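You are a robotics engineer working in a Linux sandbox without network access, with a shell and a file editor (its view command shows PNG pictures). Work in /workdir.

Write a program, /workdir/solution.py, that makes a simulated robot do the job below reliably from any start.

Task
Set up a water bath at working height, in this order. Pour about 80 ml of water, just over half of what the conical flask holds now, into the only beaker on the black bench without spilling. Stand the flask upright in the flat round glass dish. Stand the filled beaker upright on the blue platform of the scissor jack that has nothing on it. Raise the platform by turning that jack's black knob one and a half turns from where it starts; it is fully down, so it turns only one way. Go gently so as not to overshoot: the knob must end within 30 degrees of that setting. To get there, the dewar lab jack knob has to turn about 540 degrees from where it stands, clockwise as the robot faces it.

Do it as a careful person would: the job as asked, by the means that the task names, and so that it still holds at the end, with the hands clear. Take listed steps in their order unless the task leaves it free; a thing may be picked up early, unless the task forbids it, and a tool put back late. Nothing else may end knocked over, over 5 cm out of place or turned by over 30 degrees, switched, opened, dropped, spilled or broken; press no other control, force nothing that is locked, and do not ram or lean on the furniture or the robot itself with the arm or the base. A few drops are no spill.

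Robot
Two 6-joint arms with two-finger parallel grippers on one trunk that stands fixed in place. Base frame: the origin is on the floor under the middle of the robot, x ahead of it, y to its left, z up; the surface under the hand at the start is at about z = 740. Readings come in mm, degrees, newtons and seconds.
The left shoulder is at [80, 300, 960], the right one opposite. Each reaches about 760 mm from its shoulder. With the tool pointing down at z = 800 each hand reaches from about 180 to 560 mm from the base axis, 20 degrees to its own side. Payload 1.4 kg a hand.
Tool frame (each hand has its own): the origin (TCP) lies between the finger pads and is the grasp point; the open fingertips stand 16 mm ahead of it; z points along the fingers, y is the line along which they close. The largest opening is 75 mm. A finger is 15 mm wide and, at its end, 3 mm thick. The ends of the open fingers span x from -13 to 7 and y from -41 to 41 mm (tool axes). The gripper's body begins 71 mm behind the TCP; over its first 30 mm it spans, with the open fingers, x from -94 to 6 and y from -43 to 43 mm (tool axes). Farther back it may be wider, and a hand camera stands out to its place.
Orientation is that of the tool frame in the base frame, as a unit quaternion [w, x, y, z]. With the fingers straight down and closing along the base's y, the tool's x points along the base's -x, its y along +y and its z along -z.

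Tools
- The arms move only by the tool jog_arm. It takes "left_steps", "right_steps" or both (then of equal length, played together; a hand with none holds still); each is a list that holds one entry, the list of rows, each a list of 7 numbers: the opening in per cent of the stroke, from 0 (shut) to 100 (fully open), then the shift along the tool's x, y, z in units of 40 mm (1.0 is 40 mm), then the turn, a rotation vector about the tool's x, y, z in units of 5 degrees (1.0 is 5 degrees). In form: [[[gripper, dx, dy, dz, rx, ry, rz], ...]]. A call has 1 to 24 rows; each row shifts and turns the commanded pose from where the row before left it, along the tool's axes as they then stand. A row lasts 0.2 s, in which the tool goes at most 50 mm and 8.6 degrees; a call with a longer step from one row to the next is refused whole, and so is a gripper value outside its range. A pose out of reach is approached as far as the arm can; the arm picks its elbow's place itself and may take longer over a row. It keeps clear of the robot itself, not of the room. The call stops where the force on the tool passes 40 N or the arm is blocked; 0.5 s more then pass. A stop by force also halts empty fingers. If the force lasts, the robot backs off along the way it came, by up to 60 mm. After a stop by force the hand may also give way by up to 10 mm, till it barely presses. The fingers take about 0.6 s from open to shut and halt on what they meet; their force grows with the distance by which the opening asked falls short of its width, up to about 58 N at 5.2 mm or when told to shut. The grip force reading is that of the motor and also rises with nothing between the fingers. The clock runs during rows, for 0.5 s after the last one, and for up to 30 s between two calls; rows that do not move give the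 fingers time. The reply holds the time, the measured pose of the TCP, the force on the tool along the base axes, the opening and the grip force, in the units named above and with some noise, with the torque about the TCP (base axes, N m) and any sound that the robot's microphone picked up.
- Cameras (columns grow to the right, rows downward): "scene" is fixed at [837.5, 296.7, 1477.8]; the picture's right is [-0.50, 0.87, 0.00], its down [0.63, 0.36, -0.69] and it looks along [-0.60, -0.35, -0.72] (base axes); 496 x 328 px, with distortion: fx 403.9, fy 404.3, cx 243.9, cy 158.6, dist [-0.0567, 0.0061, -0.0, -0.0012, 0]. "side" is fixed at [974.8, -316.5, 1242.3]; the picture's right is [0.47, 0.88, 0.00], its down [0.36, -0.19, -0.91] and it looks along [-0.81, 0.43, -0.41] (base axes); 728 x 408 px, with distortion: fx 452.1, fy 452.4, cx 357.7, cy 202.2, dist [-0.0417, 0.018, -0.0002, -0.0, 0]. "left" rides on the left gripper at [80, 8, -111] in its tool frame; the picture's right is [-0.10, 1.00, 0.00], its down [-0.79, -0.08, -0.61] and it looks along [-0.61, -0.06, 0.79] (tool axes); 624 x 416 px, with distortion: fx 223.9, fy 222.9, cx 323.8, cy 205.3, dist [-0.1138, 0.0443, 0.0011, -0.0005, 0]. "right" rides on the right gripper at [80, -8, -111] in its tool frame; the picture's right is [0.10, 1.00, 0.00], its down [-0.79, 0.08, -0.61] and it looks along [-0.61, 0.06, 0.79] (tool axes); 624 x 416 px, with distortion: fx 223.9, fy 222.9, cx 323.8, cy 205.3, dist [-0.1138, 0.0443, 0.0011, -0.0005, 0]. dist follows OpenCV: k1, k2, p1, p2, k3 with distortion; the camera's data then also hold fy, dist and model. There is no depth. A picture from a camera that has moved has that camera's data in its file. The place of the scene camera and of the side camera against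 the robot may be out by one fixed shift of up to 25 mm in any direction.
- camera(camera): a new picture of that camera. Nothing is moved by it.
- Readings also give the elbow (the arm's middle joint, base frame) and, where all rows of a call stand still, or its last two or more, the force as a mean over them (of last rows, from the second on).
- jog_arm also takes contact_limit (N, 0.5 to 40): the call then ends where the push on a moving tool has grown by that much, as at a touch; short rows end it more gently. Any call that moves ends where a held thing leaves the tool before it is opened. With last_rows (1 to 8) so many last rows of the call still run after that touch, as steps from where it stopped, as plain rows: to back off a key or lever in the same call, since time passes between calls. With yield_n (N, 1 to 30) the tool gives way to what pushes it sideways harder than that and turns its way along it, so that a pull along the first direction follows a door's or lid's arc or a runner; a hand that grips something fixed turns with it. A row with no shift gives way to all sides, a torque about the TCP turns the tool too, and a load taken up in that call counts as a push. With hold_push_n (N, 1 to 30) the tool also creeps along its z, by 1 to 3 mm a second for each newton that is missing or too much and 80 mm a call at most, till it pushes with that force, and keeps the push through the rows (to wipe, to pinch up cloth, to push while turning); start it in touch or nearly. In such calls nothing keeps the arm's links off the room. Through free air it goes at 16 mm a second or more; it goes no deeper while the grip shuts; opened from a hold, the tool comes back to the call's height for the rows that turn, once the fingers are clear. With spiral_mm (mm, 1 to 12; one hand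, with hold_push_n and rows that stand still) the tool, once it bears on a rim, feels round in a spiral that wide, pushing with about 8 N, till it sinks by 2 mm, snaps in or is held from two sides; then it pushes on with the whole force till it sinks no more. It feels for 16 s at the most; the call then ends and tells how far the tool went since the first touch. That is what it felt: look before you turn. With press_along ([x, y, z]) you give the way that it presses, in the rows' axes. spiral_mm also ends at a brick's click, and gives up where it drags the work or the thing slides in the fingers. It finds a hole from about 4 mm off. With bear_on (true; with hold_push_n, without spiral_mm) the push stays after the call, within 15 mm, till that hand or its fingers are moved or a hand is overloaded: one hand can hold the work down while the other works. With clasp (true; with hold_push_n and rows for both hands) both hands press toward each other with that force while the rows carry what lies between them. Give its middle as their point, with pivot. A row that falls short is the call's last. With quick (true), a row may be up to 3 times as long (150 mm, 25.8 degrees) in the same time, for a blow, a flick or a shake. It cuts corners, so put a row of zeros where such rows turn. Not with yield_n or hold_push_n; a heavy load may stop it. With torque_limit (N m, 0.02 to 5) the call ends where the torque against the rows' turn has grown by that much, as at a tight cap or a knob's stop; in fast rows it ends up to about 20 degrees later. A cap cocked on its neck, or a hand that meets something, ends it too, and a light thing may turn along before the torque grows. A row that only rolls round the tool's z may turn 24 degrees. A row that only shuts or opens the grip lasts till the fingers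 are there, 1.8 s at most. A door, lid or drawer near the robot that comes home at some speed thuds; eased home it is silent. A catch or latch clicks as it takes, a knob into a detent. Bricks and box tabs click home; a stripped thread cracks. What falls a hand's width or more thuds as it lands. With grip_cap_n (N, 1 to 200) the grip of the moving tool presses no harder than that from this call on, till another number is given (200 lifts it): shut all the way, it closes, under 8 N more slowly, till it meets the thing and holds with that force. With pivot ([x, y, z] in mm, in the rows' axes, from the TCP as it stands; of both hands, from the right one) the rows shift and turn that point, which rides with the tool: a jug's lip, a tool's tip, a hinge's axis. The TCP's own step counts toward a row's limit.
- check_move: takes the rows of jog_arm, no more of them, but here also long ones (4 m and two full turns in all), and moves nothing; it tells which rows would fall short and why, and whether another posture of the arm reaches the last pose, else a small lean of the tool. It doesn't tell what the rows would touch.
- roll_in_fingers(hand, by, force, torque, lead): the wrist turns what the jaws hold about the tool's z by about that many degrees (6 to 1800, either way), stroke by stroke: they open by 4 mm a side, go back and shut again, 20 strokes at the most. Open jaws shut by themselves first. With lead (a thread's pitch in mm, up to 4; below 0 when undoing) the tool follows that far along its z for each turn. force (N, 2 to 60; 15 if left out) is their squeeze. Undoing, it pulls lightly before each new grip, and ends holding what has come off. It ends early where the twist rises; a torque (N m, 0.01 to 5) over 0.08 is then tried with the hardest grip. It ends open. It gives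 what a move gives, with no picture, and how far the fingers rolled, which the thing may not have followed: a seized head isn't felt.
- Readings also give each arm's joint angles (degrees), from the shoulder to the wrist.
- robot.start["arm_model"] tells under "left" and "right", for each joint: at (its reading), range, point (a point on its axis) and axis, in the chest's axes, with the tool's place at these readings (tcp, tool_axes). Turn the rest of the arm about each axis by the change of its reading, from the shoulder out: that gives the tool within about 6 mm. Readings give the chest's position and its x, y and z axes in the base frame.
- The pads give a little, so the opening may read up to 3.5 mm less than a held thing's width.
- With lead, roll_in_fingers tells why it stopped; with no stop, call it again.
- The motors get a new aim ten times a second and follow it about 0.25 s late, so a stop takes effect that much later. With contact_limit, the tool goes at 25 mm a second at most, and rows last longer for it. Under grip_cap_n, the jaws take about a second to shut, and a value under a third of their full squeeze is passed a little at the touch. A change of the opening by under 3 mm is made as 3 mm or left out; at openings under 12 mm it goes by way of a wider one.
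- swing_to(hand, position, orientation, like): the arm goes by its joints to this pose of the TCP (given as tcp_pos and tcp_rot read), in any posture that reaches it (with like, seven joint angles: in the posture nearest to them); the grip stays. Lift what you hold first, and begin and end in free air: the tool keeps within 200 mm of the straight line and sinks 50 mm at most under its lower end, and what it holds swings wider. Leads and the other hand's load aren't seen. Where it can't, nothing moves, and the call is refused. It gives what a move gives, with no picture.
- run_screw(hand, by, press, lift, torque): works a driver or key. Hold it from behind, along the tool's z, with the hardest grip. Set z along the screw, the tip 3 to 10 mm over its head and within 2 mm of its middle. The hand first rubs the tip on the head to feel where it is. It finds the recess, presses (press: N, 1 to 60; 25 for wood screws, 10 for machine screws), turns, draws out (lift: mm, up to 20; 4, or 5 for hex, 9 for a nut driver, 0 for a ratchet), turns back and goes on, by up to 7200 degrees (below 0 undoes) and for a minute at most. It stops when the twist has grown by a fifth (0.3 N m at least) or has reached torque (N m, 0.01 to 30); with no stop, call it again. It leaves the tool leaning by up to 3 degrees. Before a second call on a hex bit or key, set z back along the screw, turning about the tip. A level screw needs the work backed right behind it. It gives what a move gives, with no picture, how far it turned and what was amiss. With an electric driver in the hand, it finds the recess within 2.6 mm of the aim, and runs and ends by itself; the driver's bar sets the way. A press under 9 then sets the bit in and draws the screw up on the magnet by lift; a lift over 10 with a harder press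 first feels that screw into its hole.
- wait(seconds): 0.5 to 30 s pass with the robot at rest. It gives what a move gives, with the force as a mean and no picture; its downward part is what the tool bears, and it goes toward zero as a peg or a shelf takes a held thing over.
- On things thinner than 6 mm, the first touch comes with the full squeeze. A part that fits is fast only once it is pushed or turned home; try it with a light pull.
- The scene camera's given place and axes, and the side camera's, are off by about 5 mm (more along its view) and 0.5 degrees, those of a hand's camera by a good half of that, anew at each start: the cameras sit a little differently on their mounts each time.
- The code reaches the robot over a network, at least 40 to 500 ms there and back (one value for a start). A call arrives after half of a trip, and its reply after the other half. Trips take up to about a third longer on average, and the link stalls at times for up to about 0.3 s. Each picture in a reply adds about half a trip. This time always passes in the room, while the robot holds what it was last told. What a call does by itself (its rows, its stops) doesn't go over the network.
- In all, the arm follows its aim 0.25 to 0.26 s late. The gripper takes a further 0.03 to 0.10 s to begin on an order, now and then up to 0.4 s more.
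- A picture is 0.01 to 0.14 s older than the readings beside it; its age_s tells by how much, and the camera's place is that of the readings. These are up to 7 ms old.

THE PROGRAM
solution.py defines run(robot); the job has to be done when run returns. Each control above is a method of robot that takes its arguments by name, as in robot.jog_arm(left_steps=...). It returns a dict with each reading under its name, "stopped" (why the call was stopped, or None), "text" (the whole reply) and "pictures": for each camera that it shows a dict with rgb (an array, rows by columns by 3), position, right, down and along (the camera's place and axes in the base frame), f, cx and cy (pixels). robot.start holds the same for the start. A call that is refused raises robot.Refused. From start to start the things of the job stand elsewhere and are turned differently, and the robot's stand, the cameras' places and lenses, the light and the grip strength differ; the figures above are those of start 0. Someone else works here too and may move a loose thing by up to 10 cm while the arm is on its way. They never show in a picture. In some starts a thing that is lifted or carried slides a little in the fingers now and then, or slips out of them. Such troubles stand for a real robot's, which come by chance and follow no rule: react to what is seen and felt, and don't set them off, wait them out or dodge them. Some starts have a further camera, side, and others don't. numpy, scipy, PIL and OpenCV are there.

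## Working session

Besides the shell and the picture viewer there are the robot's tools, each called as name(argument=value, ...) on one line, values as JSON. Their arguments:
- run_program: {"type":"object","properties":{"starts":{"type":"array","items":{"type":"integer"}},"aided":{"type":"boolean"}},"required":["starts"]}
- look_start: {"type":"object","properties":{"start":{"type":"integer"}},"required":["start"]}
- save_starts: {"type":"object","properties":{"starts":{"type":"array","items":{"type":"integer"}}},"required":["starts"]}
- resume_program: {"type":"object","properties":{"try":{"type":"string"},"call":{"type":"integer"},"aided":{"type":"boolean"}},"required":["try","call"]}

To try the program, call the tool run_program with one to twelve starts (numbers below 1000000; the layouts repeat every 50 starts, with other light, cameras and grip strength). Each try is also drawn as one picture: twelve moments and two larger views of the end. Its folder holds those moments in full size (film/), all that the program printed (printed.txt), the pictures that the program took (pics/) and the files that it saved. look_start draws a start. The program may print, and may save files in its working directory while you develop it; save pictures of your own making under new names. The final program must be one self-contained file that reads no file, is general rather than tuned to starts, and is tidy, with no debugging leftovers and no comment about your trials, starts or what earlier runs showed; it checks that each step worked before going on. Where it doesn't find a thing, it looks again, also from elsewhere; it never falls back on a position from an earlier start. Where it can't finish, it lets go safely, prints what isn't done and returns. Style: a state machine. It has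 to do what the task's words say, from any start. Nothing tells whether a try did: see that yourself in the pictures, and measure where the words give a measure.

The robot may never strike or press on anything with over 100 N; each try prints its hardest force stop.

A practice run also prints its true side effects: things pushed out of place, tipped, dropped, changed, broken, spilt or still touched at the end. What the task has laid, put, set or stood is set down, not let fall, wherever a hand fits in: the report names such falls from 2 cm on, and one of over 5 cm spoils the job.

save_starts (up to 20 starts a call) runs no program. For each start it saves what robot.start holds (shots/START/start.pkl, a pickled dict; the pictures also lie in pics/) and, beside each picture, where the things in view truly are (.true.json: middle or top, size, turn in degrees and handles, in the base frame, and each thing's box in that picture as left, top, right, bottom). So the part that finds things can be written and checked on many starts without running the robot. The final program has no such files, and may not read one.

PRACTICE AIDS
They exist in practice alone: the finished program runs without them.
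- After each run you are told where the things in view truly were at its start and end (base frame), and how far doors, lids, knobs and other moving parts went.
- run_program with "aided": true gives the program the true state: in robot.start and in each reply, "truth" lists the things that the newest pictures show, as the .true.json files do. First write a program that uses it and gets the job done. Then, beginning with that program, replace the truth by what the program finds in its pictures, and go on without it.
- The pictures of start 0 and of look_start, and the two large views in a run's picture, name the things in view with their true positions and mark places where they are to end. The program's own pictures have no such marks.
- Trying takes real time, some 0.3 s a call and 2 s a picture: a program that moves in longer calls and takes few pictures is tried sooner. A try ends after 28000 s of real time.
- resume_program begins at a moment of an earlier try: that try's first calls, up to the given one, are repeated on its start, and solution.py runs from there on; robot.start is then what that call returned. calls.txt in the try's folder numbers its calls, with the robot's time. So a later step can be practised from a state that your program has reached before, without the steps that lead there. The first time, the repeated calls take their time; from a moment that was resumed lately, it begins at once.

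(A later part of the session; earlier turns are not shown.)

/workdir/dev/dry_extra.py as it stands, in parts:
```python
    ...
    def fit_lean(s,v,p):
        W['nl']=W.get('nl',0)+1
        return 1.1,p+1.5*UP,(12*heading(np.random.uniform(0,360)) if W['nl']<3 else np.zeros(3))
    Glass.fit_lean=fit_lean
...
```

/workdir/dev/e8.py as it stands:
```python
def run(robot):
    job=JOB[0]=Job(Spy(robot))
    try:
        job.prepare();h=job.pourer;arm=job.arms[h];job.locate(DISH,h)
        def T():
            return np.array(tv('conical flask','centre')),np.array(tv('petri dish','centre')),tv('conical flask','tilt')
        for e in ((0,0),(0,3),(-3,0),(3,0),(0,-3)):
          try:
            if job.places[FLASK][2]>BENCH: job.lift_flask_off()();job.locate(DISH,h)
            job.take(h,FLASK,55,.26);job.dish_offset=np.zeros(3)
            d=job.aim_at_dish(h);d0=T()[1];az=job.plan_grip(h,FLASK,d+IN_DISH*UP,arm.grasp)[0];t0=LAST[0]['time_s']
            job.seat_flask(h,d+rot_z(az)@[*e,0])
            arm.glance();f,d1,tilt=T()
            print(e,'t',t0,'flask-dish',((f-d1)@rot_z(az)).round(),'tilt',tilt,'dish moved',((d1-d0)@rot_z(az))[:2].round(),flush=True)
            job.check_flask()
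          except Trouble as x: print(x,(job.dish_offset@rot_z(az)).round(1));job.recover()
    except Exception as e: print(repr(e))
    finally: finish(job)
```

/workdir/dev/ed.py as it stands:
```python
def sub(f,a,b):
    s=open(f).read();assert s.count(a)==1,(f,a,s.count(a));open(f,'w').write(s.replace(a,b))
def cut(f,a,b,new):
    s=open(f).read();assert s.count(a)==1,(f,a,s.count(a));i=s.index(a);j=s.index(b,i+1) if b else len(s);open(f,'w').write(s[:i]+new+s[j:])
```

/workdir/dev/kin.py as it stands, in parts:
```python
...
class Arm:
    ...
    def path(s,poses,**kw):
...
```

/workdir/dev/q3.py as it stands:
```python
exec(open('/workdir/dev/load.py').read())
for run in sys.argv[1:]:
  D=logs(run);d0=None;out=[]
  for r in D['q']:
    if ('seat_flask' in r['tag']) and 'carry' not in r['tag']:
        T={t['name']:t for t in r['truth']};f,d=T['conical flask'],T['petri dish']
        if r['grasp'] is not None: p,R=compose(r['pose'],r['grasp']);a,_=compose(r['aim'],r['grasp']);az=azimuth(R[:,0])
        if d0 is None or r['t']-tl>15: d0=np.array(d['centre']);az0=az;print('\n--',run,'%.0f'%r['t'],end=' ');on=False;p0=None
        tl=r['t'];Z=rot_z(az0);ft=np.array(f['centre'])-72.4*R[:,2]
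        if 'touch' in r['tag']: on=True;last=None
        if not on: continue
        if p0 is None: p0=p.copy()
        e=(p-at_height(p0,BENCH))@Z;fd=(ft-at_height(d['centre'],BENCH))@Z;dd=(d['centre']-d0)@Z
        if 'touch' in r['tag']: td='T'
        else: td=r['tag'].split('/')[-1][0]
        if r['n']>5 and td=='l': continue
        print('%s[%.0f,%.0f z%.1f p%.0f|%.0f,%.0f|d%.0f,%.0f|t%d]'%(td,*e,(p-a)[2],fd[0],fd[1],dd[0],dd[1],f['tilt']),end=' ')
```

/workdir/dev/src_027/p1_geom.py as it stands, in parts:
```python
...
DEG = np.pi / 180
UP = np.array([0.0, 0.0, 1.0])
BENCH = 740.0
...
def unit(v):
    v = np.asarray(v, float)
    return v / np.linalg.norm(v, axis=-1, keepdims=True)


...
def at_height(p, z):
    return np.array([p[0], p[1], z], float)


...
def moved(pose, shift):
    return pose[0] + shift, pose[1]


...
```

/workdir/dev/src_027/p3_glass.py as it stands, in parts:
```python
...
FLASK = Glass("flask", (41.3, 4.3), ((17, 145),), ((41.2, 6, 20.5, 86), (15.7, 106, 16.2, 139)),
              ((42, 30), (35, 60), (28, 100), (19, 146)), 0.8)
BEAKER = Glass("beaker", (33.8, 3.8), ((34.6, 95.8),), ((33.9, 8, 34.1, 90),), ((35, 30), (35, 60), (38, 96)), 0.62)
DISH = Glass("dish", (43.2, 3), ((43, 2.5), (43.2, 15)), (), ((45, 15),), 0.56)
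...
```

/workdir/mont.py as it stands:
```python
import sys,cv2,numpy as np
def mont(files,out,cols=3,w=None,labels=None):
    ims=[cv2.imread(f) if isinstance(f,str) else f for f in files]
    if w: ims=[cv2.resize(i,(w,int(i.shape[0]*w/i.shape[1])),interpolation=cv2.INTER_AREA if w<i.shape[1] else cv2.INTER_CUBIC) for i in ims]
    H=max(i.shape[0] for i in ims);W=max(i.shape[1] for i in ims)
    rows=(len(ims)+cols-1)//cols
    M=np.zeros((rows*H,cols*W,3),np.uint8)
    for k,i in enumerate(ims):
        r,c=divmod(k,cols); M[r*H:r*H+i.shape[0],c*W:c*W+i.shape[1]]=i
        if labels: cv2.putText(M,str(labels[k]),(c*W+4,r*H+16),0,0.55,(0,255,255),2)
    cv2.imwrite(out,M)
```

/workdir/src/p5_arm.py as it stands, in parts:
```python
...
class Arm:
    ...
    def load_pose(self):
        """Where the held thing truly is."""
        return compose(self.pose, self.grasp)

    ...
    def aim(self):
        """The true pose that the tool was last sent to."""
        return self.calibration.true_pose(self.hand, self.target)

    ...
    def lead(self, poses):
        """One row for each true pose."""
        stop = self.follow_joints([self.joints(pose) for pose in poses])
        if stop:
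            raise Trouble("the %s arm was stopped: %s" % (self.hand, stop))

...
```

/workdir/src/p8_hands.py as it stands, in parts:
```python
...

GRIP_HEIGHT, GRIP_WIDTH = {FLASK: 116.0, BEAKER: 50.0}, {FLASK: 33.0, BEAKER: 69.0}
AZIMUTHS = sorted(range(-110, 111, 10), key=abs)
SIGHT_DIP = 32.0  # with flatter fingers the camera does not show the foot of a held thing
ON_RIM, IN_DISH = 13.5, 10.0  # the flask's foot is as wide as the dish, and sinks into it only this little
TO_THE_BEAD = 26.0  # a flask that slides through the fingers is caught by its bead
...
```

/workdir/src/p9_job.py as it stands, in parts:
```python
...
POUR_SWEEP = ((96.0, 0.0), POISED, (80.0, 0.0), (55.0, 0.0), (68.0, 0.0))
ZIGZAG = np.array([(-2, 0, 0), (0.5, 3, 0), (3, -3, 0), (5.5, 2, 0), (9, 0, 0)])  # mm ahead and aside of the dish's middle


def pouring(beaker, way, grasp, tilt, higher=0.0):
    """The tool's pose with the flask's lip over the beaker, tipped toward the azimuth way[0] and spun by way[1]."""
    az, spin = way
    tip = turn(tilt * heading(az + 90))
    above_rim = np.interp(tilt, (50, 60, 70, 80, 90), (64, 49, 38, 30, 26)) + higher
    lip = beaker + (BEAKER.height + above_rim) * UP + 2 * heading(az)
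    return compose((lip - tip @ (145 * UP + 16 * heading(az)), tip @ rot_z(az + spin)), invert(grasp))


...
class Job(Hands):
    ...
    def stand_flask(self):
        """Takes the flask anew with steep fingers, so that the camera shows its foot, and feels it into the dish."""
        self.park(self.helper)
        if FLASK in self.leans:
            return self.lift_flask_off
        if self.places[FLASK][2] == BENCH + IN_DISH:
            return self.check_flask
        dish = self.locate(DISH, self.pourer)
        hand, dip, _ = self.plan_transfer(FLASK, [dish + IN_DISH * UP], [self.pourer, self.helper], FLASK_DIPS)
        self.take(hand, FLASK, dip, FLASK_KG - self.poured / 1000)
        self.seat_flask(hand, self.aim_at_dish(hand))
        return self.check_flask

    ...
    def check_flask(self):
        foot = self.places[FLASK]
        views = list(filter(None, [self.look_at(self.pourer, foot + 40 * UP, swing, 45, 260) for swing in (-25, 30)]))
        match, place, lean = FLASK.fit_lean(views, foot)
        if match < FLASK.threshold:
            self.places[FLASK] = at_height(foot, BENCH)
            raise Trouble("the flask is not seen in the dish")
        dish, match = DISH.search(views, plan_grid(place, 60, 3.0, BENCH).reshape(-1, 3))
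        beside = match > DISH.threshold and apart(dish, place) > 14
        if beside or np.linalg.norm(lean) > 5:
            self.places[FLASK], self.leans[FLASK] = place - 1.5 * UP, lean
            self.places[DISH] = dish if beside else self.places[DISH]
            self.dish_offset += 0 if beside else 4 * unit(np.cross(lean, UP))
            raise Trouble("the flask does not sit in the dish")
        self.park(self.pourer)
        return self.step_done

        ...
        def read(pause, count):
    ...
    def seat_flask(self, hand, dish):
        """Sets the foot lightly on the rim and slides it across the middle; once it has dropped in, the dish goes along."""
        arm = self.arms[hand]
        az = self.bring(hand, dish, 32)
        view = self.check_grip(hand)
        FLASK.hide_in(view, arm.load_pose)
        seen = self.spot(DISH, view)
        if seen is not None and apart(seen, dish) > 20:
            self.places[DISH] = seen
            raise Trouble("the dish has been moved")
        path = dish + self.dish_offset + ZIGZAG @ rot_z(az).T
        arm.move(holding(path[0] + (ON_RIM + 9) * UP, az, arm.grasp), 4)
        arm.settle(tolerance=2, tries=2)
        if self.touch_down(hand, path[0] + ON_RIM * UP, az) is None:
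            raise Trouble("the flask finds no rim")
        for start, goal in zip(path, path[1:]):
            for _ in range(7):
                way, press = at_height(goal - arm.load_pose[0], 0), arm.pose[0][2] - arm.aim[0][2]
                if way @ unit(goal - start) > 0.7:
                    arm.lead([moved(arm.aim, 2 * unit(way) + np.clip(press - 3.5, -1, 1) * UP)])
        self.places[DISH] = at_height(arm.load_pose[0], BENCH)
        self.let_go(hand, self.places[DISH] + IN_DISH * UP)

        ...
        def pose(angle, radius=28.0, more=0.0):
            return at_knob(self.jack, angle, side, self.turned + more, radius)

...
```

run_program(starts=[131,105,102], aided=true)

```text
start 131: the program ran to its end; ended at 94 s after 62 calls; force stops 0; side effects: flask is still touched; picture: runs/030_start131/film.png
truly, at the start (base frame, mm): conical flask middle [419.0, -253.0, 812.0], turned 15.0 degrees; lab beaker middle [590.0, 184.0, 787.0], turned 108.0 degrees; petri dish middle [221.0, -98.0, 747.0], turned 16.0 degrees; dewar lab jack top top [516.0, -92.0, 796.0], turned -135.0 degrees; dewar lab jack knob middle [448.0, -23.0, 768.0], turned to -0.0 degrees (shut 0.0, open 5040.0); soapy water tray middle [267.0, -409.0, 761.0], turned -135.0 degrees; ultrasonic cleaner start key middle [467.0, -457.0, 815.0], slid to -0.0 (shut 0.0, open 2.0); foam pad middle [409.0, -528.0, 882.0]; slit foam collar middle [409.0, -532.0, 907.0]; ultrasonic cleaner lid middle [400.0, -536.0, 867.0], turned to -0.0 degrees (shut 0.0, open 100.0); ultrasonic cleaner middle [408.0, -541.0, 802.0], turned -136.0 degrees; spare lead plug middle [513.0, -453.0, 748.0], turned -135.0 degrees; dewar lab jack platform middle [516.0, -92.0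, 793.0], slid to -0.0 (shut 0.0, open 126.0); dewar lab jack upper outer arm middle [539.0, -114.0, 779.0], turned to -0.0 degrees (shut -2.0, open 62.0); dewar lab jack upper inner arm middle [494.0, -70.0, 779.0], turned to -0.0 degrees (shut -2.0, open 62.0); dewar lab jack lower outer arm middle [547.0, -123.0, 764.0], turned to -0.0 degrees (shut -2.0, open 62.0)
truly, at the end (base frame, mm): conical flask middle [289.0, -192.0, 814.0], turned 58.0 degrees; lab beaker middle [590.0, 184.0, 787.0], turned 108.0 degrees; petri dish middle [221.0, -98.0, 747.0], turned 16.0 degrees; dewar lab jack top top [516.0, -92.0, 796.0], turned -135.0 degrees; dewar lab jack knob middle [448.0, -23.0, 768.0], turned to -0.0 degrees (shut 0.0, open 5040.0); soapy water tray middle [267.0, -409.0, 761.0], turned -135.0 degrees; dewar lab jack thrust collar middle [453.0, -29.0, 768.0], slid to -0.0 (shut -2.0, open 70.0); dewar lab jack upper inner arm middle [494.0, -70.0, 779.0], turned to -0.0 degrees (shut -2.0, open 62.0); dewar lab jack platform middle [516.0, -92.0, 793.0], slid to -0.0 (shut 0.0, open 126.0); dewar lab jack lower inner arm middle [485.0, -61.0, 764.0], turned to -0.0 degrees (shut -2.0, open 62.0); dewar lab jack upper outer arm middle [539.0, -114.0, 779.0], turned to -0.0 degrees (shut -2.0, open 62.0); dewar lab jack middle [516.0, -92.0, 748.0], turned -135.0 degrees; dewar lab jack lower outer arm middle [547.0, -123.0, 764.0], turned to -0.0 degrees (shut -2.0, open 62.0); ultrasonic cleaner start key middle [467.0, -457.0, 815.0], slid to -0.0 (shut 0.0, open 2.0); foam pad middle [409.0, -528.0, 882.0]; slit foam collar middle [409.0, -532.0, 907.0]
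truly, parts that move: dewar lab jack knob turns from 0 (shut) to 5040 (open) degrees: -0 at the start, -0 to -0 on the way, -0 at the end; ultrasonic cleaner start key slides from 0 (shut) to 2 (open) mm: -0 at the start, -0 to -0 on the way, -0 at the end; ultrasonic cleaner lid turns from 0 (shut) to 100 (open) degrees: -0 at the start, -0 to -0 on the way, -0 at the end; dewar lab jack platform slides from 0 (shut) to 126 (open) mm: -0 at the start, -0 to -0 on the way, -0 at the end; dewar lab jack upper outer arm turns from -2 (shut) to 62 (open) degrees: -0 at the start, -0 to -0 on the way, -0 at the end; dewar lab jack upper inner arm turns from -2 (shut) to 62 (open) degrees: -0 at the start, -0 to -0 on the way, -0 at the end; dewar lab jack lower outer arm turns from -2 (shut) to 62 (open) degrees: -0 at the start, -0 to -0 on the way, -0 at the end; dewar lab jack lower inner arm turns from -2 (shut) to 62 (open) degrees: -0 at the start, -0 to -0 on the way, -0 at the end
UnboundLocalError("cannot access local variable 'az' where it is not associated with a value")

start 105: the program ran to its end; ended at 505 s after 384 calls; force stops 0; side effects: none; picture: runs/030_start105/film.png
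truly, at the start (base frame, mm): conical flask middle [480.0, -227.0, 812.0], turned -93.0 degrees; lab beaker middle [373.0, 280.0, 787.0], turned -162.0 degrees; petri dish middle [272.0, -323.0, 747.0], turned 167.0 degrees; dewar lab jack top top [480.0, 0.0, 796.0], turned -90.0 degrees; dewar lab jack knob middle [383.0, 0.0, 768.0], turned to -0.0 degrees (shut 0.0, open 5040.0); lid middle [540.0, 360.0, 829.0], turned -90.0 degrees; silica sand jar middle [540.0, 360.0, 786.0], turned -90.0 degrees; lid middle [540.0, 440.0, 829.0], turned -90.0 degrees; soapy water tray middle [528.0, -400.0, 761.0], turned -90.0 degrees; silica gel jar middle [540.0, 440.0, 786.0], turned -90.0 degrees; wiping cloth middle [357.0, 478.0, 741.0], its own corners [[234.0, 604.0, 741.0], [230.0, 365.0, 741.0], [471.0, 358.0, 741.0], [476.0, 597.0, 741.0]], 100% lying open; front organiser lid middle [647.0, 277.0, 896.0], turned to -0.0 degrees (shut 0.0, open 100.0); second organiser lid middle [704.0, 277.0, 896.0], turned to -0.0 degrees (shut 0.0, open 100.0); ultrasonic cleaner start key middle [704.0, -293.0, 815.0], slid to -0.0 (shut 0.0, open 2.0); dewar lab jack thrust collar middle [390.0, 0.0, 768.0], slid to -0.0 (shut -2.0, open 70.0); dewar lab jack platform middle [480.0, 0.0, 793.0], slid to -0.0 (shut 0.0, open 126.0)
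truly, at the end (base frame, mm): conical flask middle [293.0, -331.0, 823.0], turned 172.0 degrees; lab beaker middle [373.0, 280.0, 787.0], turned -162.0 degrees; petri dish middle [297.0, -333.0, 747.0], turned 164.0 degrees; dewar lab jack top top [480.0, 0.0, 796.0], turned -90.0 degrees; dewar lab jack knob middle [383.0, 0.0, 768.0], turned to -0.0 degrees (shut 0.0, open 5040.0); lid middle [540.0, 360.0, 829.0], turned -90.0 degrees; lid middle [540.0, 440.0, 829.0], turned -90.0 degrees; front organiser lid middle [647.0, 277.0, 896.0], turned to -0.0 degrees (shut 0.0, open 100.0); silica sand jar middle [540.0, 360.0, 786.0], turned -90.0 degrees; silica gel jar middle [540.0, 440.0, 786.0], turned -90.0 degrees; slit foam collar middle [715.0, -386.0, 907.0]; soapy water tray middle [528.0, -400.0, 761.0], turned -90.0 degrees; second organiser lid middle [704.0, 277.0, 896.0], turned to -0.0 degrees (shut 0.0, open 100.0); foam pad middle [712.0, -384.0, 882.0]; ultrasonic cleaner lid middle [712.0, -396.0, 867.0], turned to -0.0 degrees (shut 0.0, open 100.0); wiping cloth middle [357.0, 478.0, 741.0], its own corners [[234.0, 604.0, 741.0], [230.0, 365.0, 741.0], [471.0, 358.0, 741.0], [476.0, 597.0, 741.0]], 100% lying open
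truly, parts that move: dewar lab jack knob turns from 0 (shut) to 5040 (open) degrees: -0 at the start, -0 to -0 on the way, -0 at the end; front organiser lid turns from 0 (shut) to 100 (open) degrees: -0 at the start, -0 to -0 on the way, -0 at the end; second organiser lid turns from 0 (shut) to 100 (open) degrees: -0 at the start, -0 to -0 on the way, -0 at the end; ultrasonic cleaner start key slides from 0 (shut) to 2 (open) mm: -0 at the start, -0 to -0 on the way, -0 at the end; dewar lab jack thrust collar slides from -2 (shut) to 70 (open) mm: -0 at the start, -0 to -0 on the way, -0 at the end; dewar lab jack platform slides from 0 (shut) to 126 (open) mm: -0 at the start, -0 to -0 on the way, -0 at the end; dewar lab jack lower inner arm turns from -2 (shut) to 62 (open) degrees: -0 at the start, -0 to -0 on the way, -0 at the end; dewar lab jack upper outer arm turns from -2 (shut) to 62 (open) degrees: -0 at the start, -0 to -0 on the way, -0 at the end
(0, 0) t 93.9 flask-dish [ 1. -1. 77.] tilt 2 dish moved [6. 2.]
(0, 3) t 201.0 flask-dish [ 0.  0. 77.] tilt 1 dish moved [6. 2.]
the fingers missed the flask [0. 0. 0.]
(3, 0) t 340.1 flask-dish [-1. -1. 77.] tilt 2 dish moved [10. -8.]
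(0, -3) t 454.6 flask-dish [-4. -1. 76.] tilt 9 dish moved [ 2. -2.]
the flask does not sit in the dish [-3.9 -1.1  0. ]

start 102: the program ran to its end; ended at 647 s after 457 calls; force stops 0; side effects: none; picture: runs/030_start102/film.png
truly, at the start (base frame, mm): conical flask middle [608.0, -241.0, 812.0], turned 26.0 degrees; lab beaker middle [411.0, 176.0, 787.0], turned 62.0 degrees; petri dish middle [446.0, -226.0, 747.0], turned -30.0 degrees; dewar lab jack top top [580.0, 0.0, 796.0], turned -90.0 degrees; dewar lab jack knob middle [483.0, 0.0, 768.0], turned to -0.0 degrees (shut 0.0, open 5040.0); wiping cloth middle [457.0, 478.0, 741.0], its own corners [[334.0, 604.0, 741.0], [330.0, 365.0, 741.0], [571.0, 358.0, 741.0], [576.0, 597.0, 741.0]], 100% lying open; lid middle [640.0, 360.0, 829.0], turned -90.0 degrees; silica sand jar middle [640.0, 360.0, 786.0], turned -90.0 degrees; soapy water tray middle [628.0, -400.0, 761.0], turned -90.0 degrees; lid middle [640.0, 440.0, 829.0], turned -90.0 degrees; lab thermometer middle [360.0, -550.0, 745.0], turned -90.0 degrees; silica gel jar middle [640.0, 440.0, 786.0], turned -90.0 degrees; dewar lab jack thrust collar middle [490.0, 0.0, 768.0], slid to -0.0 (shut -2.0, open 70.0); marker pen middle [430.0, -600.0, 749.0], turned -90.0 degrees; dewar lab jack lower inner arm middle [536.0, 0.0, 764.0], turned to -0.0 degrees (shut -2.0, open 62.0); dewar lab jack upper inner arm middle [548.0, 0.0, 779.0], turned to -0.0 degrees (shut -2.0, open 62.0)
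truly, at the end (base frame, mm): conical flask middle [474.0, -218.0, 824.0], turned 28.0 degrees; lab beaker middle [411.0, 176.0, 787.0], turned 62.0 degrees; petri dish middle [474.0, -218.0, 747.0], turned -29.0 degrees; dewar lab jack top top [580.0, 0.0, 796.0], turned -90.0 degrees; dewar lab jack knob middle [483.0, 0.0, 768.0], turned to -0.0 degrees (shut 0.0, open 5040.0); lid middle [640.0, 360.0, 829.0], turned -90.0 degrees; wiping cloth middle [457.0, 478.0, 741.0], its own corners [[334.0, 604.0, 741.0], [330.0, 365.0, 741.0], [571.0, 358.0, 741.0], [576.0, 597.0, 741.0]], 100% lying open; silica sand jar middle [640.0, 360.0, 786.0], turned -90.0 degrees; front organiser lid middle [747.0, 277.0, 896.0], turned to -0.0 degrees (shut 0.0, open 100.0); soapy water tray middle [628.0, -400.0, 761.0], turned -90.0 degrees; silica gel jar middle [640.0, 440.0, 786.0], turned -90.0 degrees; lab thermometer middle [360.0, -550.0, 745.0], turned -90.0 degrees; marker pen middle [430.0, -600.0, 749.0], turned -90.0 degrees; slit foam collar middle [815.0, -386.0, 907.0]; second organiser lid middle [804.0, 277.0, 896.0], turned to -0.0 degrees (shut 0.0, open 100.0); foam pad middle [812.0, -384.0, 882.0]
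truly, parts that move: dewar lab jack knob turns from 0 (shut) to 5040 (open) degrees: -0 at the start, -0 to -0 on the way, -0 at the end; dewar lab jack thrust collar slides from -2 (shut) to 70 (open) mm: -0 at the start, -0 to -0 on the way, -0 at the end; dewar lab jack lower inner arm turns from -2 (shut) to 62 (open) degrees: -0 at the start, -0 to -0 on the way, -0 at the end; dewar lab jack upper inner arm turns from -2 (shut) to 62 (open) degrees: -0 at the start, -0 to -0 on the way, -0 at the end; front organiser lid turns from 0 (shut) to 100 (open) degrees: -0 at the start, -0 to -0 on the way, -0 at the end; dewar lab jack platform slides from 0 (shut) to 126 (open) mm: -0 at the start, -0 to -0 on the way, -0 at the end; dewar lab jack upper outer arm turns from -2 (shut) to 62 (open) degrees: -0 at the start, -0 to -0 on the way, -0 at the end; dewar lab jack lower outer arm turns from -2 (shut) to 62 (open) degrees: -0 at the start, -0 to -0 on the way, -0 at the end
(0, 0) t 103.8 flask-dish [ 1.  1. 77.] tilt 2 dish moved [7. 2.]
(0, 3) t 221.1 flask-dish [ 0.  0. 77.] tilt 1 dish moved [9. 3.]
(-3, 0) t 344.2 flask-dish [-1.  0. 77.] tilt 1 dish moved [5. 2.]
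(3, 0) t 465.1 flask-dish [-5. -1. 76.] tilt 15 dish moved [0. 0.]
the flask does not sit in the dish [-4.  -0.5  0. ]
(0, -3) t 598.5 flask-dish [ 0.  0. 77.] tilt 0 dish moved [ 8. -3.]
```

```bash
cd /workdir; python3 dev/q3.py 030_start105 030_start102 | sed 's/ s\[/ [/g' | cut -c1-1100; tail -12 runs/030_start131/trace.txt; grep -B6 -A14 "missed" runs/030_start105/trace.txt | cut -c1-190 | head -40
```

```text
-- 030_start105 99 T[0,0 z19.9 p0|-1,1|d0,0|t1] T[-1,-1 z16.2 p-0|-1,-0|d0,0|t1] T[-0,-1 z14.5 p1|-1,1|d0,0|t1] T[1,-0 z13.6 p3|1,0|d0,0|t1] [3,0 z13.4 p3|2,1|d0,0|t1] [3,-1 z13.7 p4|2,1|d0,0|t1] [3,-1 z13.8 p4|1,1|d0,0|t1] [3,-1 z14.2 p4|1,1|d0,0|t1] [3,-1 z14.2 p4|2,1|d0,0|t1] [3,-1 z14.2 p4|2,1|d0,0|t2] [3,-1 z14.5 p4|1,1|d1,-1|t2] [3,-2 z14.5 p4|1,1|d0,-1|t2] [3,-2 z14.1 p3|1,2|d0,-1|t2] [4,-2 z13.8 p3|1,1|d0,-1|t2] [4,-1 z13.8 p4|2,2|d1,-2|t2] [4,-2 z13.8 p4|1,1|d2,-1|t2] [5,-2 z14.0 p4|1,1|d2,-1|t2] [5,-1 z14.0 p3|2,2|d2,-1|t2] [7,-1 z14.1 p4|3,1|d2,-0|t3] [11,2 z15.3 p5|4,2|d5,2|t3] l[10,2 z14.2 p-1|3,1|d6,3|t3] l[10,2 z14.2 p-1|1,0|d6,3|t2] 
-- 030_start105 206 T[0,0 z20.0 p0|-4,2|d0,0|t1] T[0,0 z16.5 p-0|-3,3|d0,0|t1] T[1,0 z14.8 p1|-3,3|d0,0|t1] T[1,1 z14.6 p4|-3,3|d0,0|t1] [3,1 z14.6 p4|-2,5|d0,0|t1] [3,1 z14.7 p4|-2,4|d0,0|t1] [4,2 z14.8 p4|-3,5|d1,0|t0] [4,2 z14.8 p3|-3,5|d1,0|t1] [4,1 z14.9 p4|-2,5|d1,0|t1] [5,2 z14.7 p3|-2,5|d1,0|t2] [6,2 z14.7 p4|-1,5|d3,1|t2] [7,2 z14.4 p3|-2,5|d3,1|t2] [7,2 z14.2 p3|-2,5|d3,1|t2] [7,-2 z13.2 p3|-0,2|d3,1|t2] [8,-2 z13.0 p3|0,2|d3,1|t2] [8,-1 z12.8 p3|-0,1|d3,1|t1] [8,-1 z12.7 p3|1,1|d3,1|t1] [9,-1 z13.0 p4|1,0|d4,2|t1] [9,-0 z13.1 p4|1,-0|d4,3|t1] [9,-0 z12.9 p3|1,-0|d4,3|t1] [9,0 z12.9 p3|0,-0|d5,3|t1] [11,-1 z12.6 p3|0,-0|d5,3|t1] [11,-1 z12.7 p4|0,-0|d6,3|t1] l[11,-1 z13.2 p0|1,-1|d6,3|t1] l[11,-1 z13.2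 p0|-1,-1|d6,3|t1] 
-- 030_start105 345 T[0,0 z21.7 p2|-0,6|d0,0|t1] T[0,-0 z18.4 p2|-0,6|d0,0|t1] T[0,0 z15.6 p2|-0,6|d0,0|t1] T[2,2 z15.0 p5|1,7|d1,1|t1] [2,1 z15.7 p4|2,7|d1,1|t2] [3,1 z15.5 p3|1,7|d1,1|t2] [3,0 z15.5 p3|2,7|d1,1|t2] [6,-3 z15.7 p4|2,4|d3,0|t2] [4,-7 z13.8 p2|0,-0|d3,0|t2] [5,-5 z13.7 p3|1,0|d4,1|t2] [6,-4 z13.6 p3|1,1|d5,1|t1] [7,-3 z13.5 p3|1,0|d6,2|t1] [7,-3 z14.0 p4|1,-1|d6,3|t1] [7,-2 z13.7 p3|1,1|d6,3|t1] [8,-0 z13.7 p3|2,1|d6,5|t1] [9,-1 z13.8 p4|2,0|d6,5|t1] [9,-1 z13.7 p3|2,0|d6,5|t1] [9,-2 z14.1 p4|1,-0|d8,5|t1] [13,-1 z14.2 p4|1,0|d11,6|t2] l[12,-1 z13.3 p-1|0,-0|d11,6|t2] l[12,-1 z13.3 p-1|0,-0|d11,6|t2] 
-- 030_start105 460 T[0,0 z19.5 p-0|-1,-5|d0,0|t1] T[-1,-0 z16.8 p0|-1,-5|d0,0|t1] T[-0,0 z16.0 p3|-1,-5|d0,0|t1] [3,1 z15.4 p3|2,-4|d0,0|t0] [3,2 z15.1 p3|3,-3|d0,0|t1] [3,2 z15.1 p3|3,-3|d0,0|t0] [4,1 z15.3 p4|3,-3|d0,0|t1] [4,1 z15.8 p4|3,-3|d0,0|t1] [4,0 z15.8 p3|3,-4|d0,0|t1] [5,0 z16.4 p4|4,-3|d0,0|t1] [4,0 z16.5 p4|3,-4|d0,0|t1] [4,-0 z16.8 p4|4,-4|d0,0|t2] [4,-2 z16.7 p4|3,-3|d0,-2|t2] [5,-0 z16.3 p3|3,-3|d0,-2|t2] [6,-1 z16.2 p3|5,-3|d0,-2|t1] [6,-0 z16.0 p3|5,-2|d0,-2|t1] [7,0 z15.5 p3|6,-2|d0,-2|t0] [8,0 z15.0 p3|7,-3|d0,-2|t0] [8,1 z14.9 p3|6,-2|d1,-2|t1] [7,3 z15.3 p4|6,-1|d1,-2|t1] [8,2 z15.5 p4|6,-0|d1,-2|t0] [9,3 z15.4 p3|6,-0|d1,-2|t0] [9,2 z15.1 p3|7,-0|d1,-2|t0] [10,1 z15.4 p4|8,-1|d1,-2|t1] l[10,1 z15.9 p1|7,0|d2,-2|t1] l[10,1 z15.9 p1|-4,-1|d2,-2|t9] 
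-- 030_start102 109 T[0,0 z18.8 p-1|-3,-1|d0,0|t1] T[0,0 z15.9 p-1|-3,-2|d0,0|t1] T[1,0 z12.4 p-1|-2,-1|d0,0|t1] T[2,0 z11.4 p1|-1,-1|d0,0|t1] T[3,-0 z10.9 p3|-1,-1|d0,0|t2] [3,0 z10.6 p3|-1,-1|d0,0|t2] [5,3 z11.3 p4|1,1|d0,0|t2] [5,1 z11.2 p3|1,2|d0,0|t2] [4,0 z10.7 p3|1,1|d0,0|t2] [6,-1 z9.8 p3|2,1|d1,-0|t2] [6,-1 z9.6 p3|2,-0|d1,-0|t2] [6,-1 z9.3 p3|2,0|d1,-0|t2] [7,0 z9.4 p4|2,0|d1,-0|t2] [7,1 z9.5 p4|1,0|d2,-0|t2] [7,1 z9.6 p3|2,1|d2,-0|t2] [8,1 z9.4 p3|2,1|d2,-0|t2] [8,2 z9.5 p4|1,-0|d3,1|t2] [9,2 z10.1 p4|2,-0|d3,1|t2] [8,2 z10.4 p4|2,0|d3,1|t2] [9,2 z9.7 p3|2,0|d4,0|t2] [13,2 z9.9 p4|2,0|d7,2|t2] l[12,2 z9.3 p-1|2,0|d7,2|t2] l[12,2 z9.3 p-1|2,0|d7,2|t2] 
-- 030_start102 226 T[0,0 z20.0 p0|-1,3|d0,0|t0] T[0,-0 z18.2 p2|-1,3|d0,0|t0] T[-0,-0 z14.8 p1|-2,4|d0,0|t0] T[1,-0 z13.7 p3|1,2|d0,1|t1] [2,-1 z13.2 p3|1,1|d0,1|t1] [2,-1 z13.1 p3|1,1|d0,1|t1] [2,-0 z13.8 p4|-0,0|d1,2|t1] [3,-0 z14.1 p4|-0,1|d2,4|t1] [2,-0 z13.2 p3|-0,1|d2,4|t1] [2,-2 z12.8 p3|0,-0|d2,4|t1] [3,-2 z12.4 p3|0,-1|d2,4|t1] [5,-4 z12.6 p4|-0,1|d4,2|t1] [6,-4 z13.2 p4|0,1|d4,2|t1] [5,-3 z13.3 p4|1,0|d3,1|t1] [5,-2 z12.6 p3|1,0|d3,1|t1] [7,-2 z12.3 p3|1,0|d5,1|t1] [7,-2 z12.0 p3|1,1|d5,1|t1] [8,-1 z13.3 p5|1,-0|d5,2|t1] [7,-2 z12.5 p3|1,-0|d5,2|t1] [9,-1 z12.5 p3|1,1|d7,2|t1] [11,-2 z12.3 p3|2,-0|d9,3|t1] l[10,-2 z12.2 p-0|0,-0|d9,3|t1] l[10,-2 z12.2 p-0|0,-0|d9,3|t1] 
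-- 030_start102 350 T[0,0 z19.7 p0|-7,-2|d0,0|t1] T[-1,1 z16.3 p-0|-8,-1|d0,0|t1] T[-1,1 z15.6 p2|-8,-1|d0,0|t0] [2,1 z15.6 p3|-6,-0|d0,0|t1] [5,1 z14.9 p3|-3,-1|d0,0|t1] [7,3 z15.6 p4|-1,1|d0,0|t1] [6,2 z15.6 p4|-1,2|d-1,0|t1] [6,1 z14.1 p2|-1,1|d-1,0|t1] [7,-0 z13.2 p2|0,0|d-1,0|t1] [7,-1 z12.8 p3|0,0|d-1,0|t1] [8,-1 z12.9 p4|0,-0|d0,0|t1] [8,-2 z13.7 p4|0,-0|d-0,-1|t1] [8,-2 z14.0 p4|0,-0|d-0,-1|t1] [8,-1 z12.9 p2|0,1|d-0,-2|t1] [8,-0 z12.9 p3|0,1|d1,-2|t1] [10,0 z13.0 p4|0,0|d2,-1|t1] [11,-0 z13.7 p4|1,-0|d2,-1|t1] [10,1 z13.8 p4|-0,1|d2,-1|t1] [10,3 z14.6 p4|0,2|d2,-0|t1] [10,2 z14.0 p3|-0,2|d2,1|t1] [13,2 z13.3 p3|1,-0|d4,2|t1] [13,1 z12.9 p3|1,-0|d4,2|t1] l[13,2 z12.9 p-0|-0,-0|d5,2|t1] l[13,2 z12.9 p-0|-0,-0|d5,2|t1] 
-- 030_start102 470 T[0,0 z19.3 p-0|0,1|d0,0|t1] T[1,-0 z17.0 p0|1,2|d0,0|t1] T[3,1 z15.7 p2|4,3|d0,0|t1] T[6,1 z15.7 p5|7,2|d0,0|t2] [6,-1 z16.6 p5|7,2|d0,0|t2] [6,-2 z16.5 p4|7,2|d0,0|t2] [5,-4 z16.7 p4|5,1|d0,0|t2] [4,-5 z16.5 p3|4,-1|d0,0|t2] [4,-4 z15.7 p3|5,-1|d0,0|t2] [7,-4 z16.0 p4|7,-2|d0,0|t2] [7,-4 z16.1 p4|7,-2|d0,0|t2] [7,-2 z15.8 p3|8,-0|d0,0|t2] [7,-1 z16.2 p4|8,1|d0,0|t2] [7,-2 z16.1 p4|7,1|d0,0|t2] [9,-2 z16.2 p4|10,1|d0,0|t2] [11,-2 z16.4 p4|12,1|d0,0|t2] l[11,-1 z16.3 p-0|11,1|d0,0|t2] l[11,-1 z16.3 p-0|-4,-1|d0,0|t15] 
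-- 030_start102 604 T[0,0 z20.7 p1|-2,-3|d0,0|t0] T[0,0 z16.4 p-0|-1,-3|d0,0|t0] T[2,0 z15.1 p2|-0,-3|d0,0|t1] T[2,1 z14.3 p4|1,-2|d0,0|t1] [2,-2 z14.3 p4|1,-1|d-0,-1|t1] [2,-2 z14.2 p3|1,-1|d-0,-1|t1] [4,-4 z14.2 p3|0,-1|d2,-2|t1] [4,-4 z14.2 p4|1,-2|d2,-2|t1] [5,-5 z15.2 p4|0,-1|d2,-3|t1] [6,-7 z16.6 p5|2,-4|d2,-3|t1] [5,-6 z16.9 p4|2,-5|d2,-3|t1] [7,-6 z18.9 p5|3,-5|d2,-3|t1] [7,-4 z18.7 p4|2,-3|d2,-3|t1] [7,-2 z19.0 p4|2,-2|d2,-3|t1] [3,-1 z16.9 p1|-1,-0|d2,-3|t0] [4,-1 z15.0 p0|-0,-0|d2,-3|t0] [7,-1 z14.6 p1|2,0|d3,-4|t0] [9,-2 z14.5 p2|2,-1|d5,-3|t0] [11,-2 z14.6 p3|2,0|d8,-3|t1] l[8,-1 z13.0 p-2|-0,-0|d8,-3|t0] 
  68 spot ['dish'] -> [217.71 -93.57 740.  ] 
68 locate ['dish', 'right'] -> [217.71 -93.57 740.  ] 
    72 spot ['flask'] -> [ 417.71 -254.57  740.  ] 
  88 FIT flask foot shift [0. 1. 0.] ddip 0.0 m 1.14 true tilt 1
  88 FIT flask foot shift [  9.    1.  -11.7] ddip 4.0 m 0.63 true tilt 1
  88 FIT flask foot shift [0.  1.5 0. ] ddip 0.0 m 1.29 true tilt 1
  88 check_grip ['right'] ->  [(35.4, np.float64(55.2))]
88 take ['right', 'flask', 55] -> None [(35.4, np.float64(55.2))]
  94 FIT flask foot shift [ 4.3 -1.  -5.9] ddip 2.0 m 0.47 true tilt 3
  94 FIT flask foot shift [ 21.   1. -33.] ddip 8.0 m 0.89 true tilt 3
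  94 check_grip !! Trouble('the flask has slid in the fingers')
94 aim_at_dish !! Trouble('the flask has slid in the fingers')
  213 touch_down ['right'] -> 754.552307268294 
  234 let_go ['right'] -> None [('conical', [285.0, -327.0, 824.0], 1), ('lab bea', [373.0, 280.0, 787.0], 0), ('petri d', [285.0, -327.0, 747.0], 0)]
234 seat_flask ['right'] -> None 
245 LEAN m 1.13 [ 273.   -331.05  750.  ] [-1.  1.  0.] true 1
248 check_flask [] -> step_done 
    253 spot ['flask'] -> [ 273.75 -330.05  750.  ] 
261 take !! Trouble('the fingers missed the flask')
  262 free_hand ['left'] -> None 
  268 free_hand ['right'] -> None 
270 recover [] -> next_step 
    274 spot ['flask'] -> [ 273.88 -330.67  750.  ] 
  288 FIT flask foot shift [-3.9  0.   4.7] ddip -2.0 m 1.08 true tilt 1
  288 FIT flask foot shift [  9.2   0.  -14.9] ddip 4.0 m 0.46 true tilt 1
  288 FIT flask foot shift [-1.  1.  0.] ddip -0.5 m 1.17 true tilt 1
  288 check_grip ['right'] ->  [(34.0, np.float64(53.9))]
288 take ['right', 'flask', 55] -> None [(34.0, np.float64(53.9))]
    293 FIT flask foot shift [-3.9 -1.   4.7] ddip -2.0 m 1.05 true tilt 1
    293 FIT flask foot shift [  9.   -1.  -11.9] ddip 4.0 m 0.75 true tilt 1
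    293 FIT flask foot shift [ 0. -2.  0.] ddip 0.0 m 1.14 true tilt 1
      302 touch_down ['right'] -> 737.6665493214339 
    302 lower ['right'] -> True 
```

```bash
cd /workdir; cat dev/q.py; python3 dev/q.py 030_start105 252 269 right | cut -c1-220
```

```text
exec(open('/workdir/dev/load.py').read())
def show(D,t0=0,t1=1e9,hand=None,names=('conical flask','lab beaker','petri dish')):
    for r in D['q']:
        if t0<=r['t']<=t1 and (hand is None or r['hand']==hand):
            o=[(t['name'][:3],t['centre'],t['tilt']) for t in r['truth'] or [] if t['name'] in names]
            print('%.1f'%r['t'],r['hand'][0],'/'.join(r['tag'].split('/')[-2:]),'n',r['n'],'p',r['pose'][0].round(1),'w',r['width'],'F',r['force'],r['stopped'] or '',*o)
if __name__=='__main__':
    D=logs(sys.argv[1] if '_' in sys.argv[1] else int(sys.argv[1]));show(D,float(sys.argv[2]),float(sys.argv[3]),sys.argv[4] if len(sys.argv)>4 else None)
252.6 r take/close_in n 2 p [ 237.9 -305.3  928.4] w 74.8 F [1.86 0.21 1.68]  ('con', [285.0, -327.0, 824.0], 1) ('lab', [373.0, 280.0, 787.0], 0) ('pet', [285.0, -327.0, 747.0], 0)
254.8 r take/close_in n 6 p [ 252.6 -313.6  905.2] w 74.8 F [0.3 0.8 1.6]  ('con', [285.0, -327.0, 824.0], 1) ('lab', [373.0, 280.0, 787.0], 0) ('pet', [285.0, -327.0, 747.0], 0)
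255.8 r take/close_in n 2 p [ 252.6 -313.6  905.1] w 74.8 F [-0.23  1.41  1.82]  ('con', [285.0, -327.0, 824.0], 1) ('lab', [373.0, 280.0, 787.0], 0) ('pet', [285.0, -327.0, 747.0], 0)
257.8 r take/close_in n 5 p [ 258.  -318.3  895.7] w 74.8 F [2.2 0.3 1.5]  ('con', [285.0, -327.0, 824.0], 1) ('lab', [373.0, 280.0, 787.0], 0) ('pet', [285.0, -327.0, 747.0], 0)
260.0 r take/close_in n 8 p [ 273.8 -331.   866. ] w 74.8 F [0.  0.7 2.2]  ('con', [285.0, -327.0, 824.0], 1) ('lab', [373.0, 280.0, 787.0], 0) ('pet', [285.0, -327.0, 747.0], 0)
261.4 r take n 2 p [ 272.6 -332.4  864.6] w 38.2 F [-0.11  1.06  0.97]  ('con', [286.0, -327.0, 824.0], 1) ('lab', [373.0, 280.0, 787.0], 0) ('pet', [285.0, -327.0, 747.0], 0)
263.3 r recover/free_hand n 2 p [ 272.6 -332.4  864.6] w 38.2 F [0.47 1.05 1.38]  ('con', [286.0, -327.0, 824.0], 1) ('lab', [373.0, 280.0, 787.0], 0) ('pet', [285.0, -327.0, 747.0], 0)
264.7 r recover/free_hand n 2 p [ 272.5 -331.9  864.3] w 75.0 F [-1.04 -0.15  0.72]  ('con', [285.0, -327.0, 824.0], 1) ('lab', [373.0, 280.0, 787.0], 0) ('pet', [285.0, -327.0, 747.0], 0)
267.5 r recover/free_hand n 11 p [ 247.5 -310.1  915.3] w 75.0 F [ 1.7 -1.1 -2.1]  ('con', [285.0, -327.0, 824.0], 1) ('lab', [373.0, 280.0, 787.0], 0) ('pet', [285.0, -327.0, 747.0], 0)
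```

```bash
cd /workdir; cat > dev/tmp.py <<'EOF'
exec(open('/workdir/dev/load.py').read())
R=[]
for run in sorted(glob.glob('runs/0[23]*_start*')):
    if not os.path.exists(run+'/log.pkl'): continue
    D=pickle.load(open(run+'/log.pkl','rb'))
    for r in D['q']:
        if r['tag'].endswith('take') and r['grasp'] is None and r['width']<45 and r['truth']:
            f=[t for t in r['truth'] if t['name']=='conical flask']
            if f and f[0]['tilt']<4: R.append((round(-np.arcsin(r['pose'][1][2,2])/DEG),round(r['pose'][0][2]-(f[0]['centre'][2]-72.4),1),r['width'],r['gf'],run[5:]))
for lo,hi in ((0,30),(30,48),(48,80)):
    print(lo,hi,[(r[1],r[2]) for r in sorted(R,key=lambda r:r[1]) if lo<r[0]<=hi])
EOF
python3 dev/tmp.py | sed 's/np.float64//g; s/((/(/g; s/),\ \([0-9]\)/ \1/g'; grep -c "slid in\|slipped" runs/0[23]*/trace.txt
```

```text
0 30 [(113.2 35.3), (113.9 35.2), (114.2 35.9), (114.5 35.2), (114.5 35.2), (115.7 35.2), (116.5 35.2), (116.6 36.1), (116.6 35.8), (117.6 36.1), (119.2 36.3)]
30 48 []
48 80 [(110.4 35.8), (111.6 37.8), (112.2 35.5), (112.5 36.3), (112.5 36.8), (112.6 37.6), (112.9 36.8), (112.9 37.0), (112.9 37.4), (113.0 36.8), (113.0 38.2), (113.1 34.6), (113.1 35.8), (113.2 33.6), (113.3 35.3), (113.4 33.6), (113.5 35.5), (113.5 35.1), (113.6 33.7), (113.7 35.3), (113.9 37.1), (114.0 35.0), (114.0 36.0), (114.1 36.8), (114.2 33.8), (114.2 33.8), (114.2 37.1), (114.2 35.8), (114.2 36.6), (114.2 34.8), (114.3 35.1), (114.4 35.0), (114.4 34.9), (114.5 34.2), (114.5 35.1), (114.5 36.5), (114.7 36.6), (114.7 35.5), (114.7 34.6), (114.8 35.4), (114.8 34.6), (114.8 34.0), (114.9 36.8), (114.9 34.5), (114.9 35.1), (114.9 34.4), (115.1 35.6), (115.2 35.1), (115.2 36.3), (115.2 35.3), (115.2 35.9), (115.3 34.9), (115.3 36.3), (115.3 35.2), (115.4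 34.2), (115.4 33.1), (115.4 35.0), (115.6 34.0), (115.6 34.6), (115.7 36.6), (115.7 34.3), (115.7 35.3), (115.7 35.5), (115.7 34.4), (115.8 35.0), (115.8 34.4), (115.8 35.2), (115.9 35.6), (115.9 34.4), (116.0 35.4), (116.1 35.1), (116.1 35.1), (116.2 36.3), (116.2 35.4), (116.2 34.6), (116.3 34.9), (116.3 35.5), (116.4 33.4), (116.4 34.9), (116.6 34.9), (116.6 35.3), (116.6 35.5), (116.9 35.5), (116.9 34.8), (117.5 34.9), (117.7 35.1)]
runs/020_start2/trace.txt:0
runs/020_start4/trace.txt:2
runs/020_start6/trace.txt:5
runs/021_start19/trace.txt:0
runs/021_start4/trace.txt:0
runs/021_start6/trace.txt:0
runs/022_start27/trace.txt:0
runs/022_start4/trace.txt:0
runs/022_start6/trace.txt:0
runs/023_start2/trace.txt:0
runs/023_start27/trace.txt:0
runs/023_start31/trace.txt:0
runs/024_start2/trace.txt:0
runs/024_start27/trace.txt:0
runs/024_start31/trace.txt:0
runs/025_start13/trace.txt:0
runs/025_start2/trace.txt:0
runs/025_start27/trace.txt:0
runs/026_start2/trace.txt:0
runs/026_start31/trace.txt:0
runs/027_start2/trace.txt:0
runs/027_start31/trace.txt:0
runs/028_start27/trace.txt:0
runs/028_start31/trace.txt:0
runs/028_start5/trace.txt:0
runs/029_start27/trace.txt:2
runs/029_start31/trace.txt:0
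runs/029_start5/trace.txt:2
runs/030_start102/trace.txt:0
runs/030_start105/trace.txt:0
runs/030_start131/trace.txt:2
```

```bash
cd /workdir; cat > /tmp/ed1.py <<'EOF'
exec(open('/workdir/dev/ed.py').read())
H='/workdir/src/p8_hands.py';J='/workdir/src/p9_job.py'
sub(H,"{FLASK: 116.0, BEAKER: 50.0}, {FLASK: 33.0, BEAKER: 69.0}","{FLASK: 117.0, BEAKER: 50.0}, {FLASK: 35.5, BEAKER: 69.0}")
sub(H,"ON_RIM, IN_DISH = 13.5, 10.0","ON_RIM, IN_DISH = 14.0, 11.5")
cut(J,"ZIGZAG = ","\n\n\ndef pouring","SEEKING = np.array([(-4.5, 0, 0), (0, 4, 0), (4, 0, 0), (0, -4, 0), (-3, -1, 0), (2.5, 0, 0)])  # mm from the dish's middle")
sub(J,"ZIGZAG @","SEEKING @")
cut(J,"        for start, goal in zip(path, path[1:]):","        self.places[DISH] = at_height(arm.load_pose[0], BENCH)",'''        for goal in path[1:]:
            for _ in range(7):
                way, press = at_height(goal - arm.load_pose[0], 0), arm.pose[0][2] - arm.aim[0][2]
                if np.linalg.norm(way) < 1.6:
                    break
                arm.lead([moved(arm.aim, 2 * unit(way) + np.clip(press - 3.5, -1, 1) * UP)])
''')
sub(J,"slides it across the middle;","slides it once round the middle;")
sub(J,"self.places[FLASK], self.leans[FLASK] = place - 1.5 * UP, lean","self.places[FLASK], self.leans[FLASK] = place, lean")
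sub(J,"        if self.places[FLASK][2] == BENCH + IN_DISH:","        if self.places[FLASK][2] == BENCH + IN_DISH:")
EOF
python3 /tmp/ed1.py; sed -i 's/job.prepare();h=job.pourer/az=0;job.prepare();h=job.pourer/' dev/e8.py; ./build.sh e8; sed -i 's/return 1.1,p+1.5\*UP,/return 1.1,p,/' dev/dry_extra.py; LEAN=1 OMP_NUM_THREADS=1 python3 dev/dry.py 'range(0,50,5)' 2>&1 | tail -1
```

```text
ok 10 of 10 moved ['0', '5', '15', '20', '35'] knob views [28, 28, 28, 28, 28, 28, 28, 28, 34, 34] cpu max 6 t max 916
```

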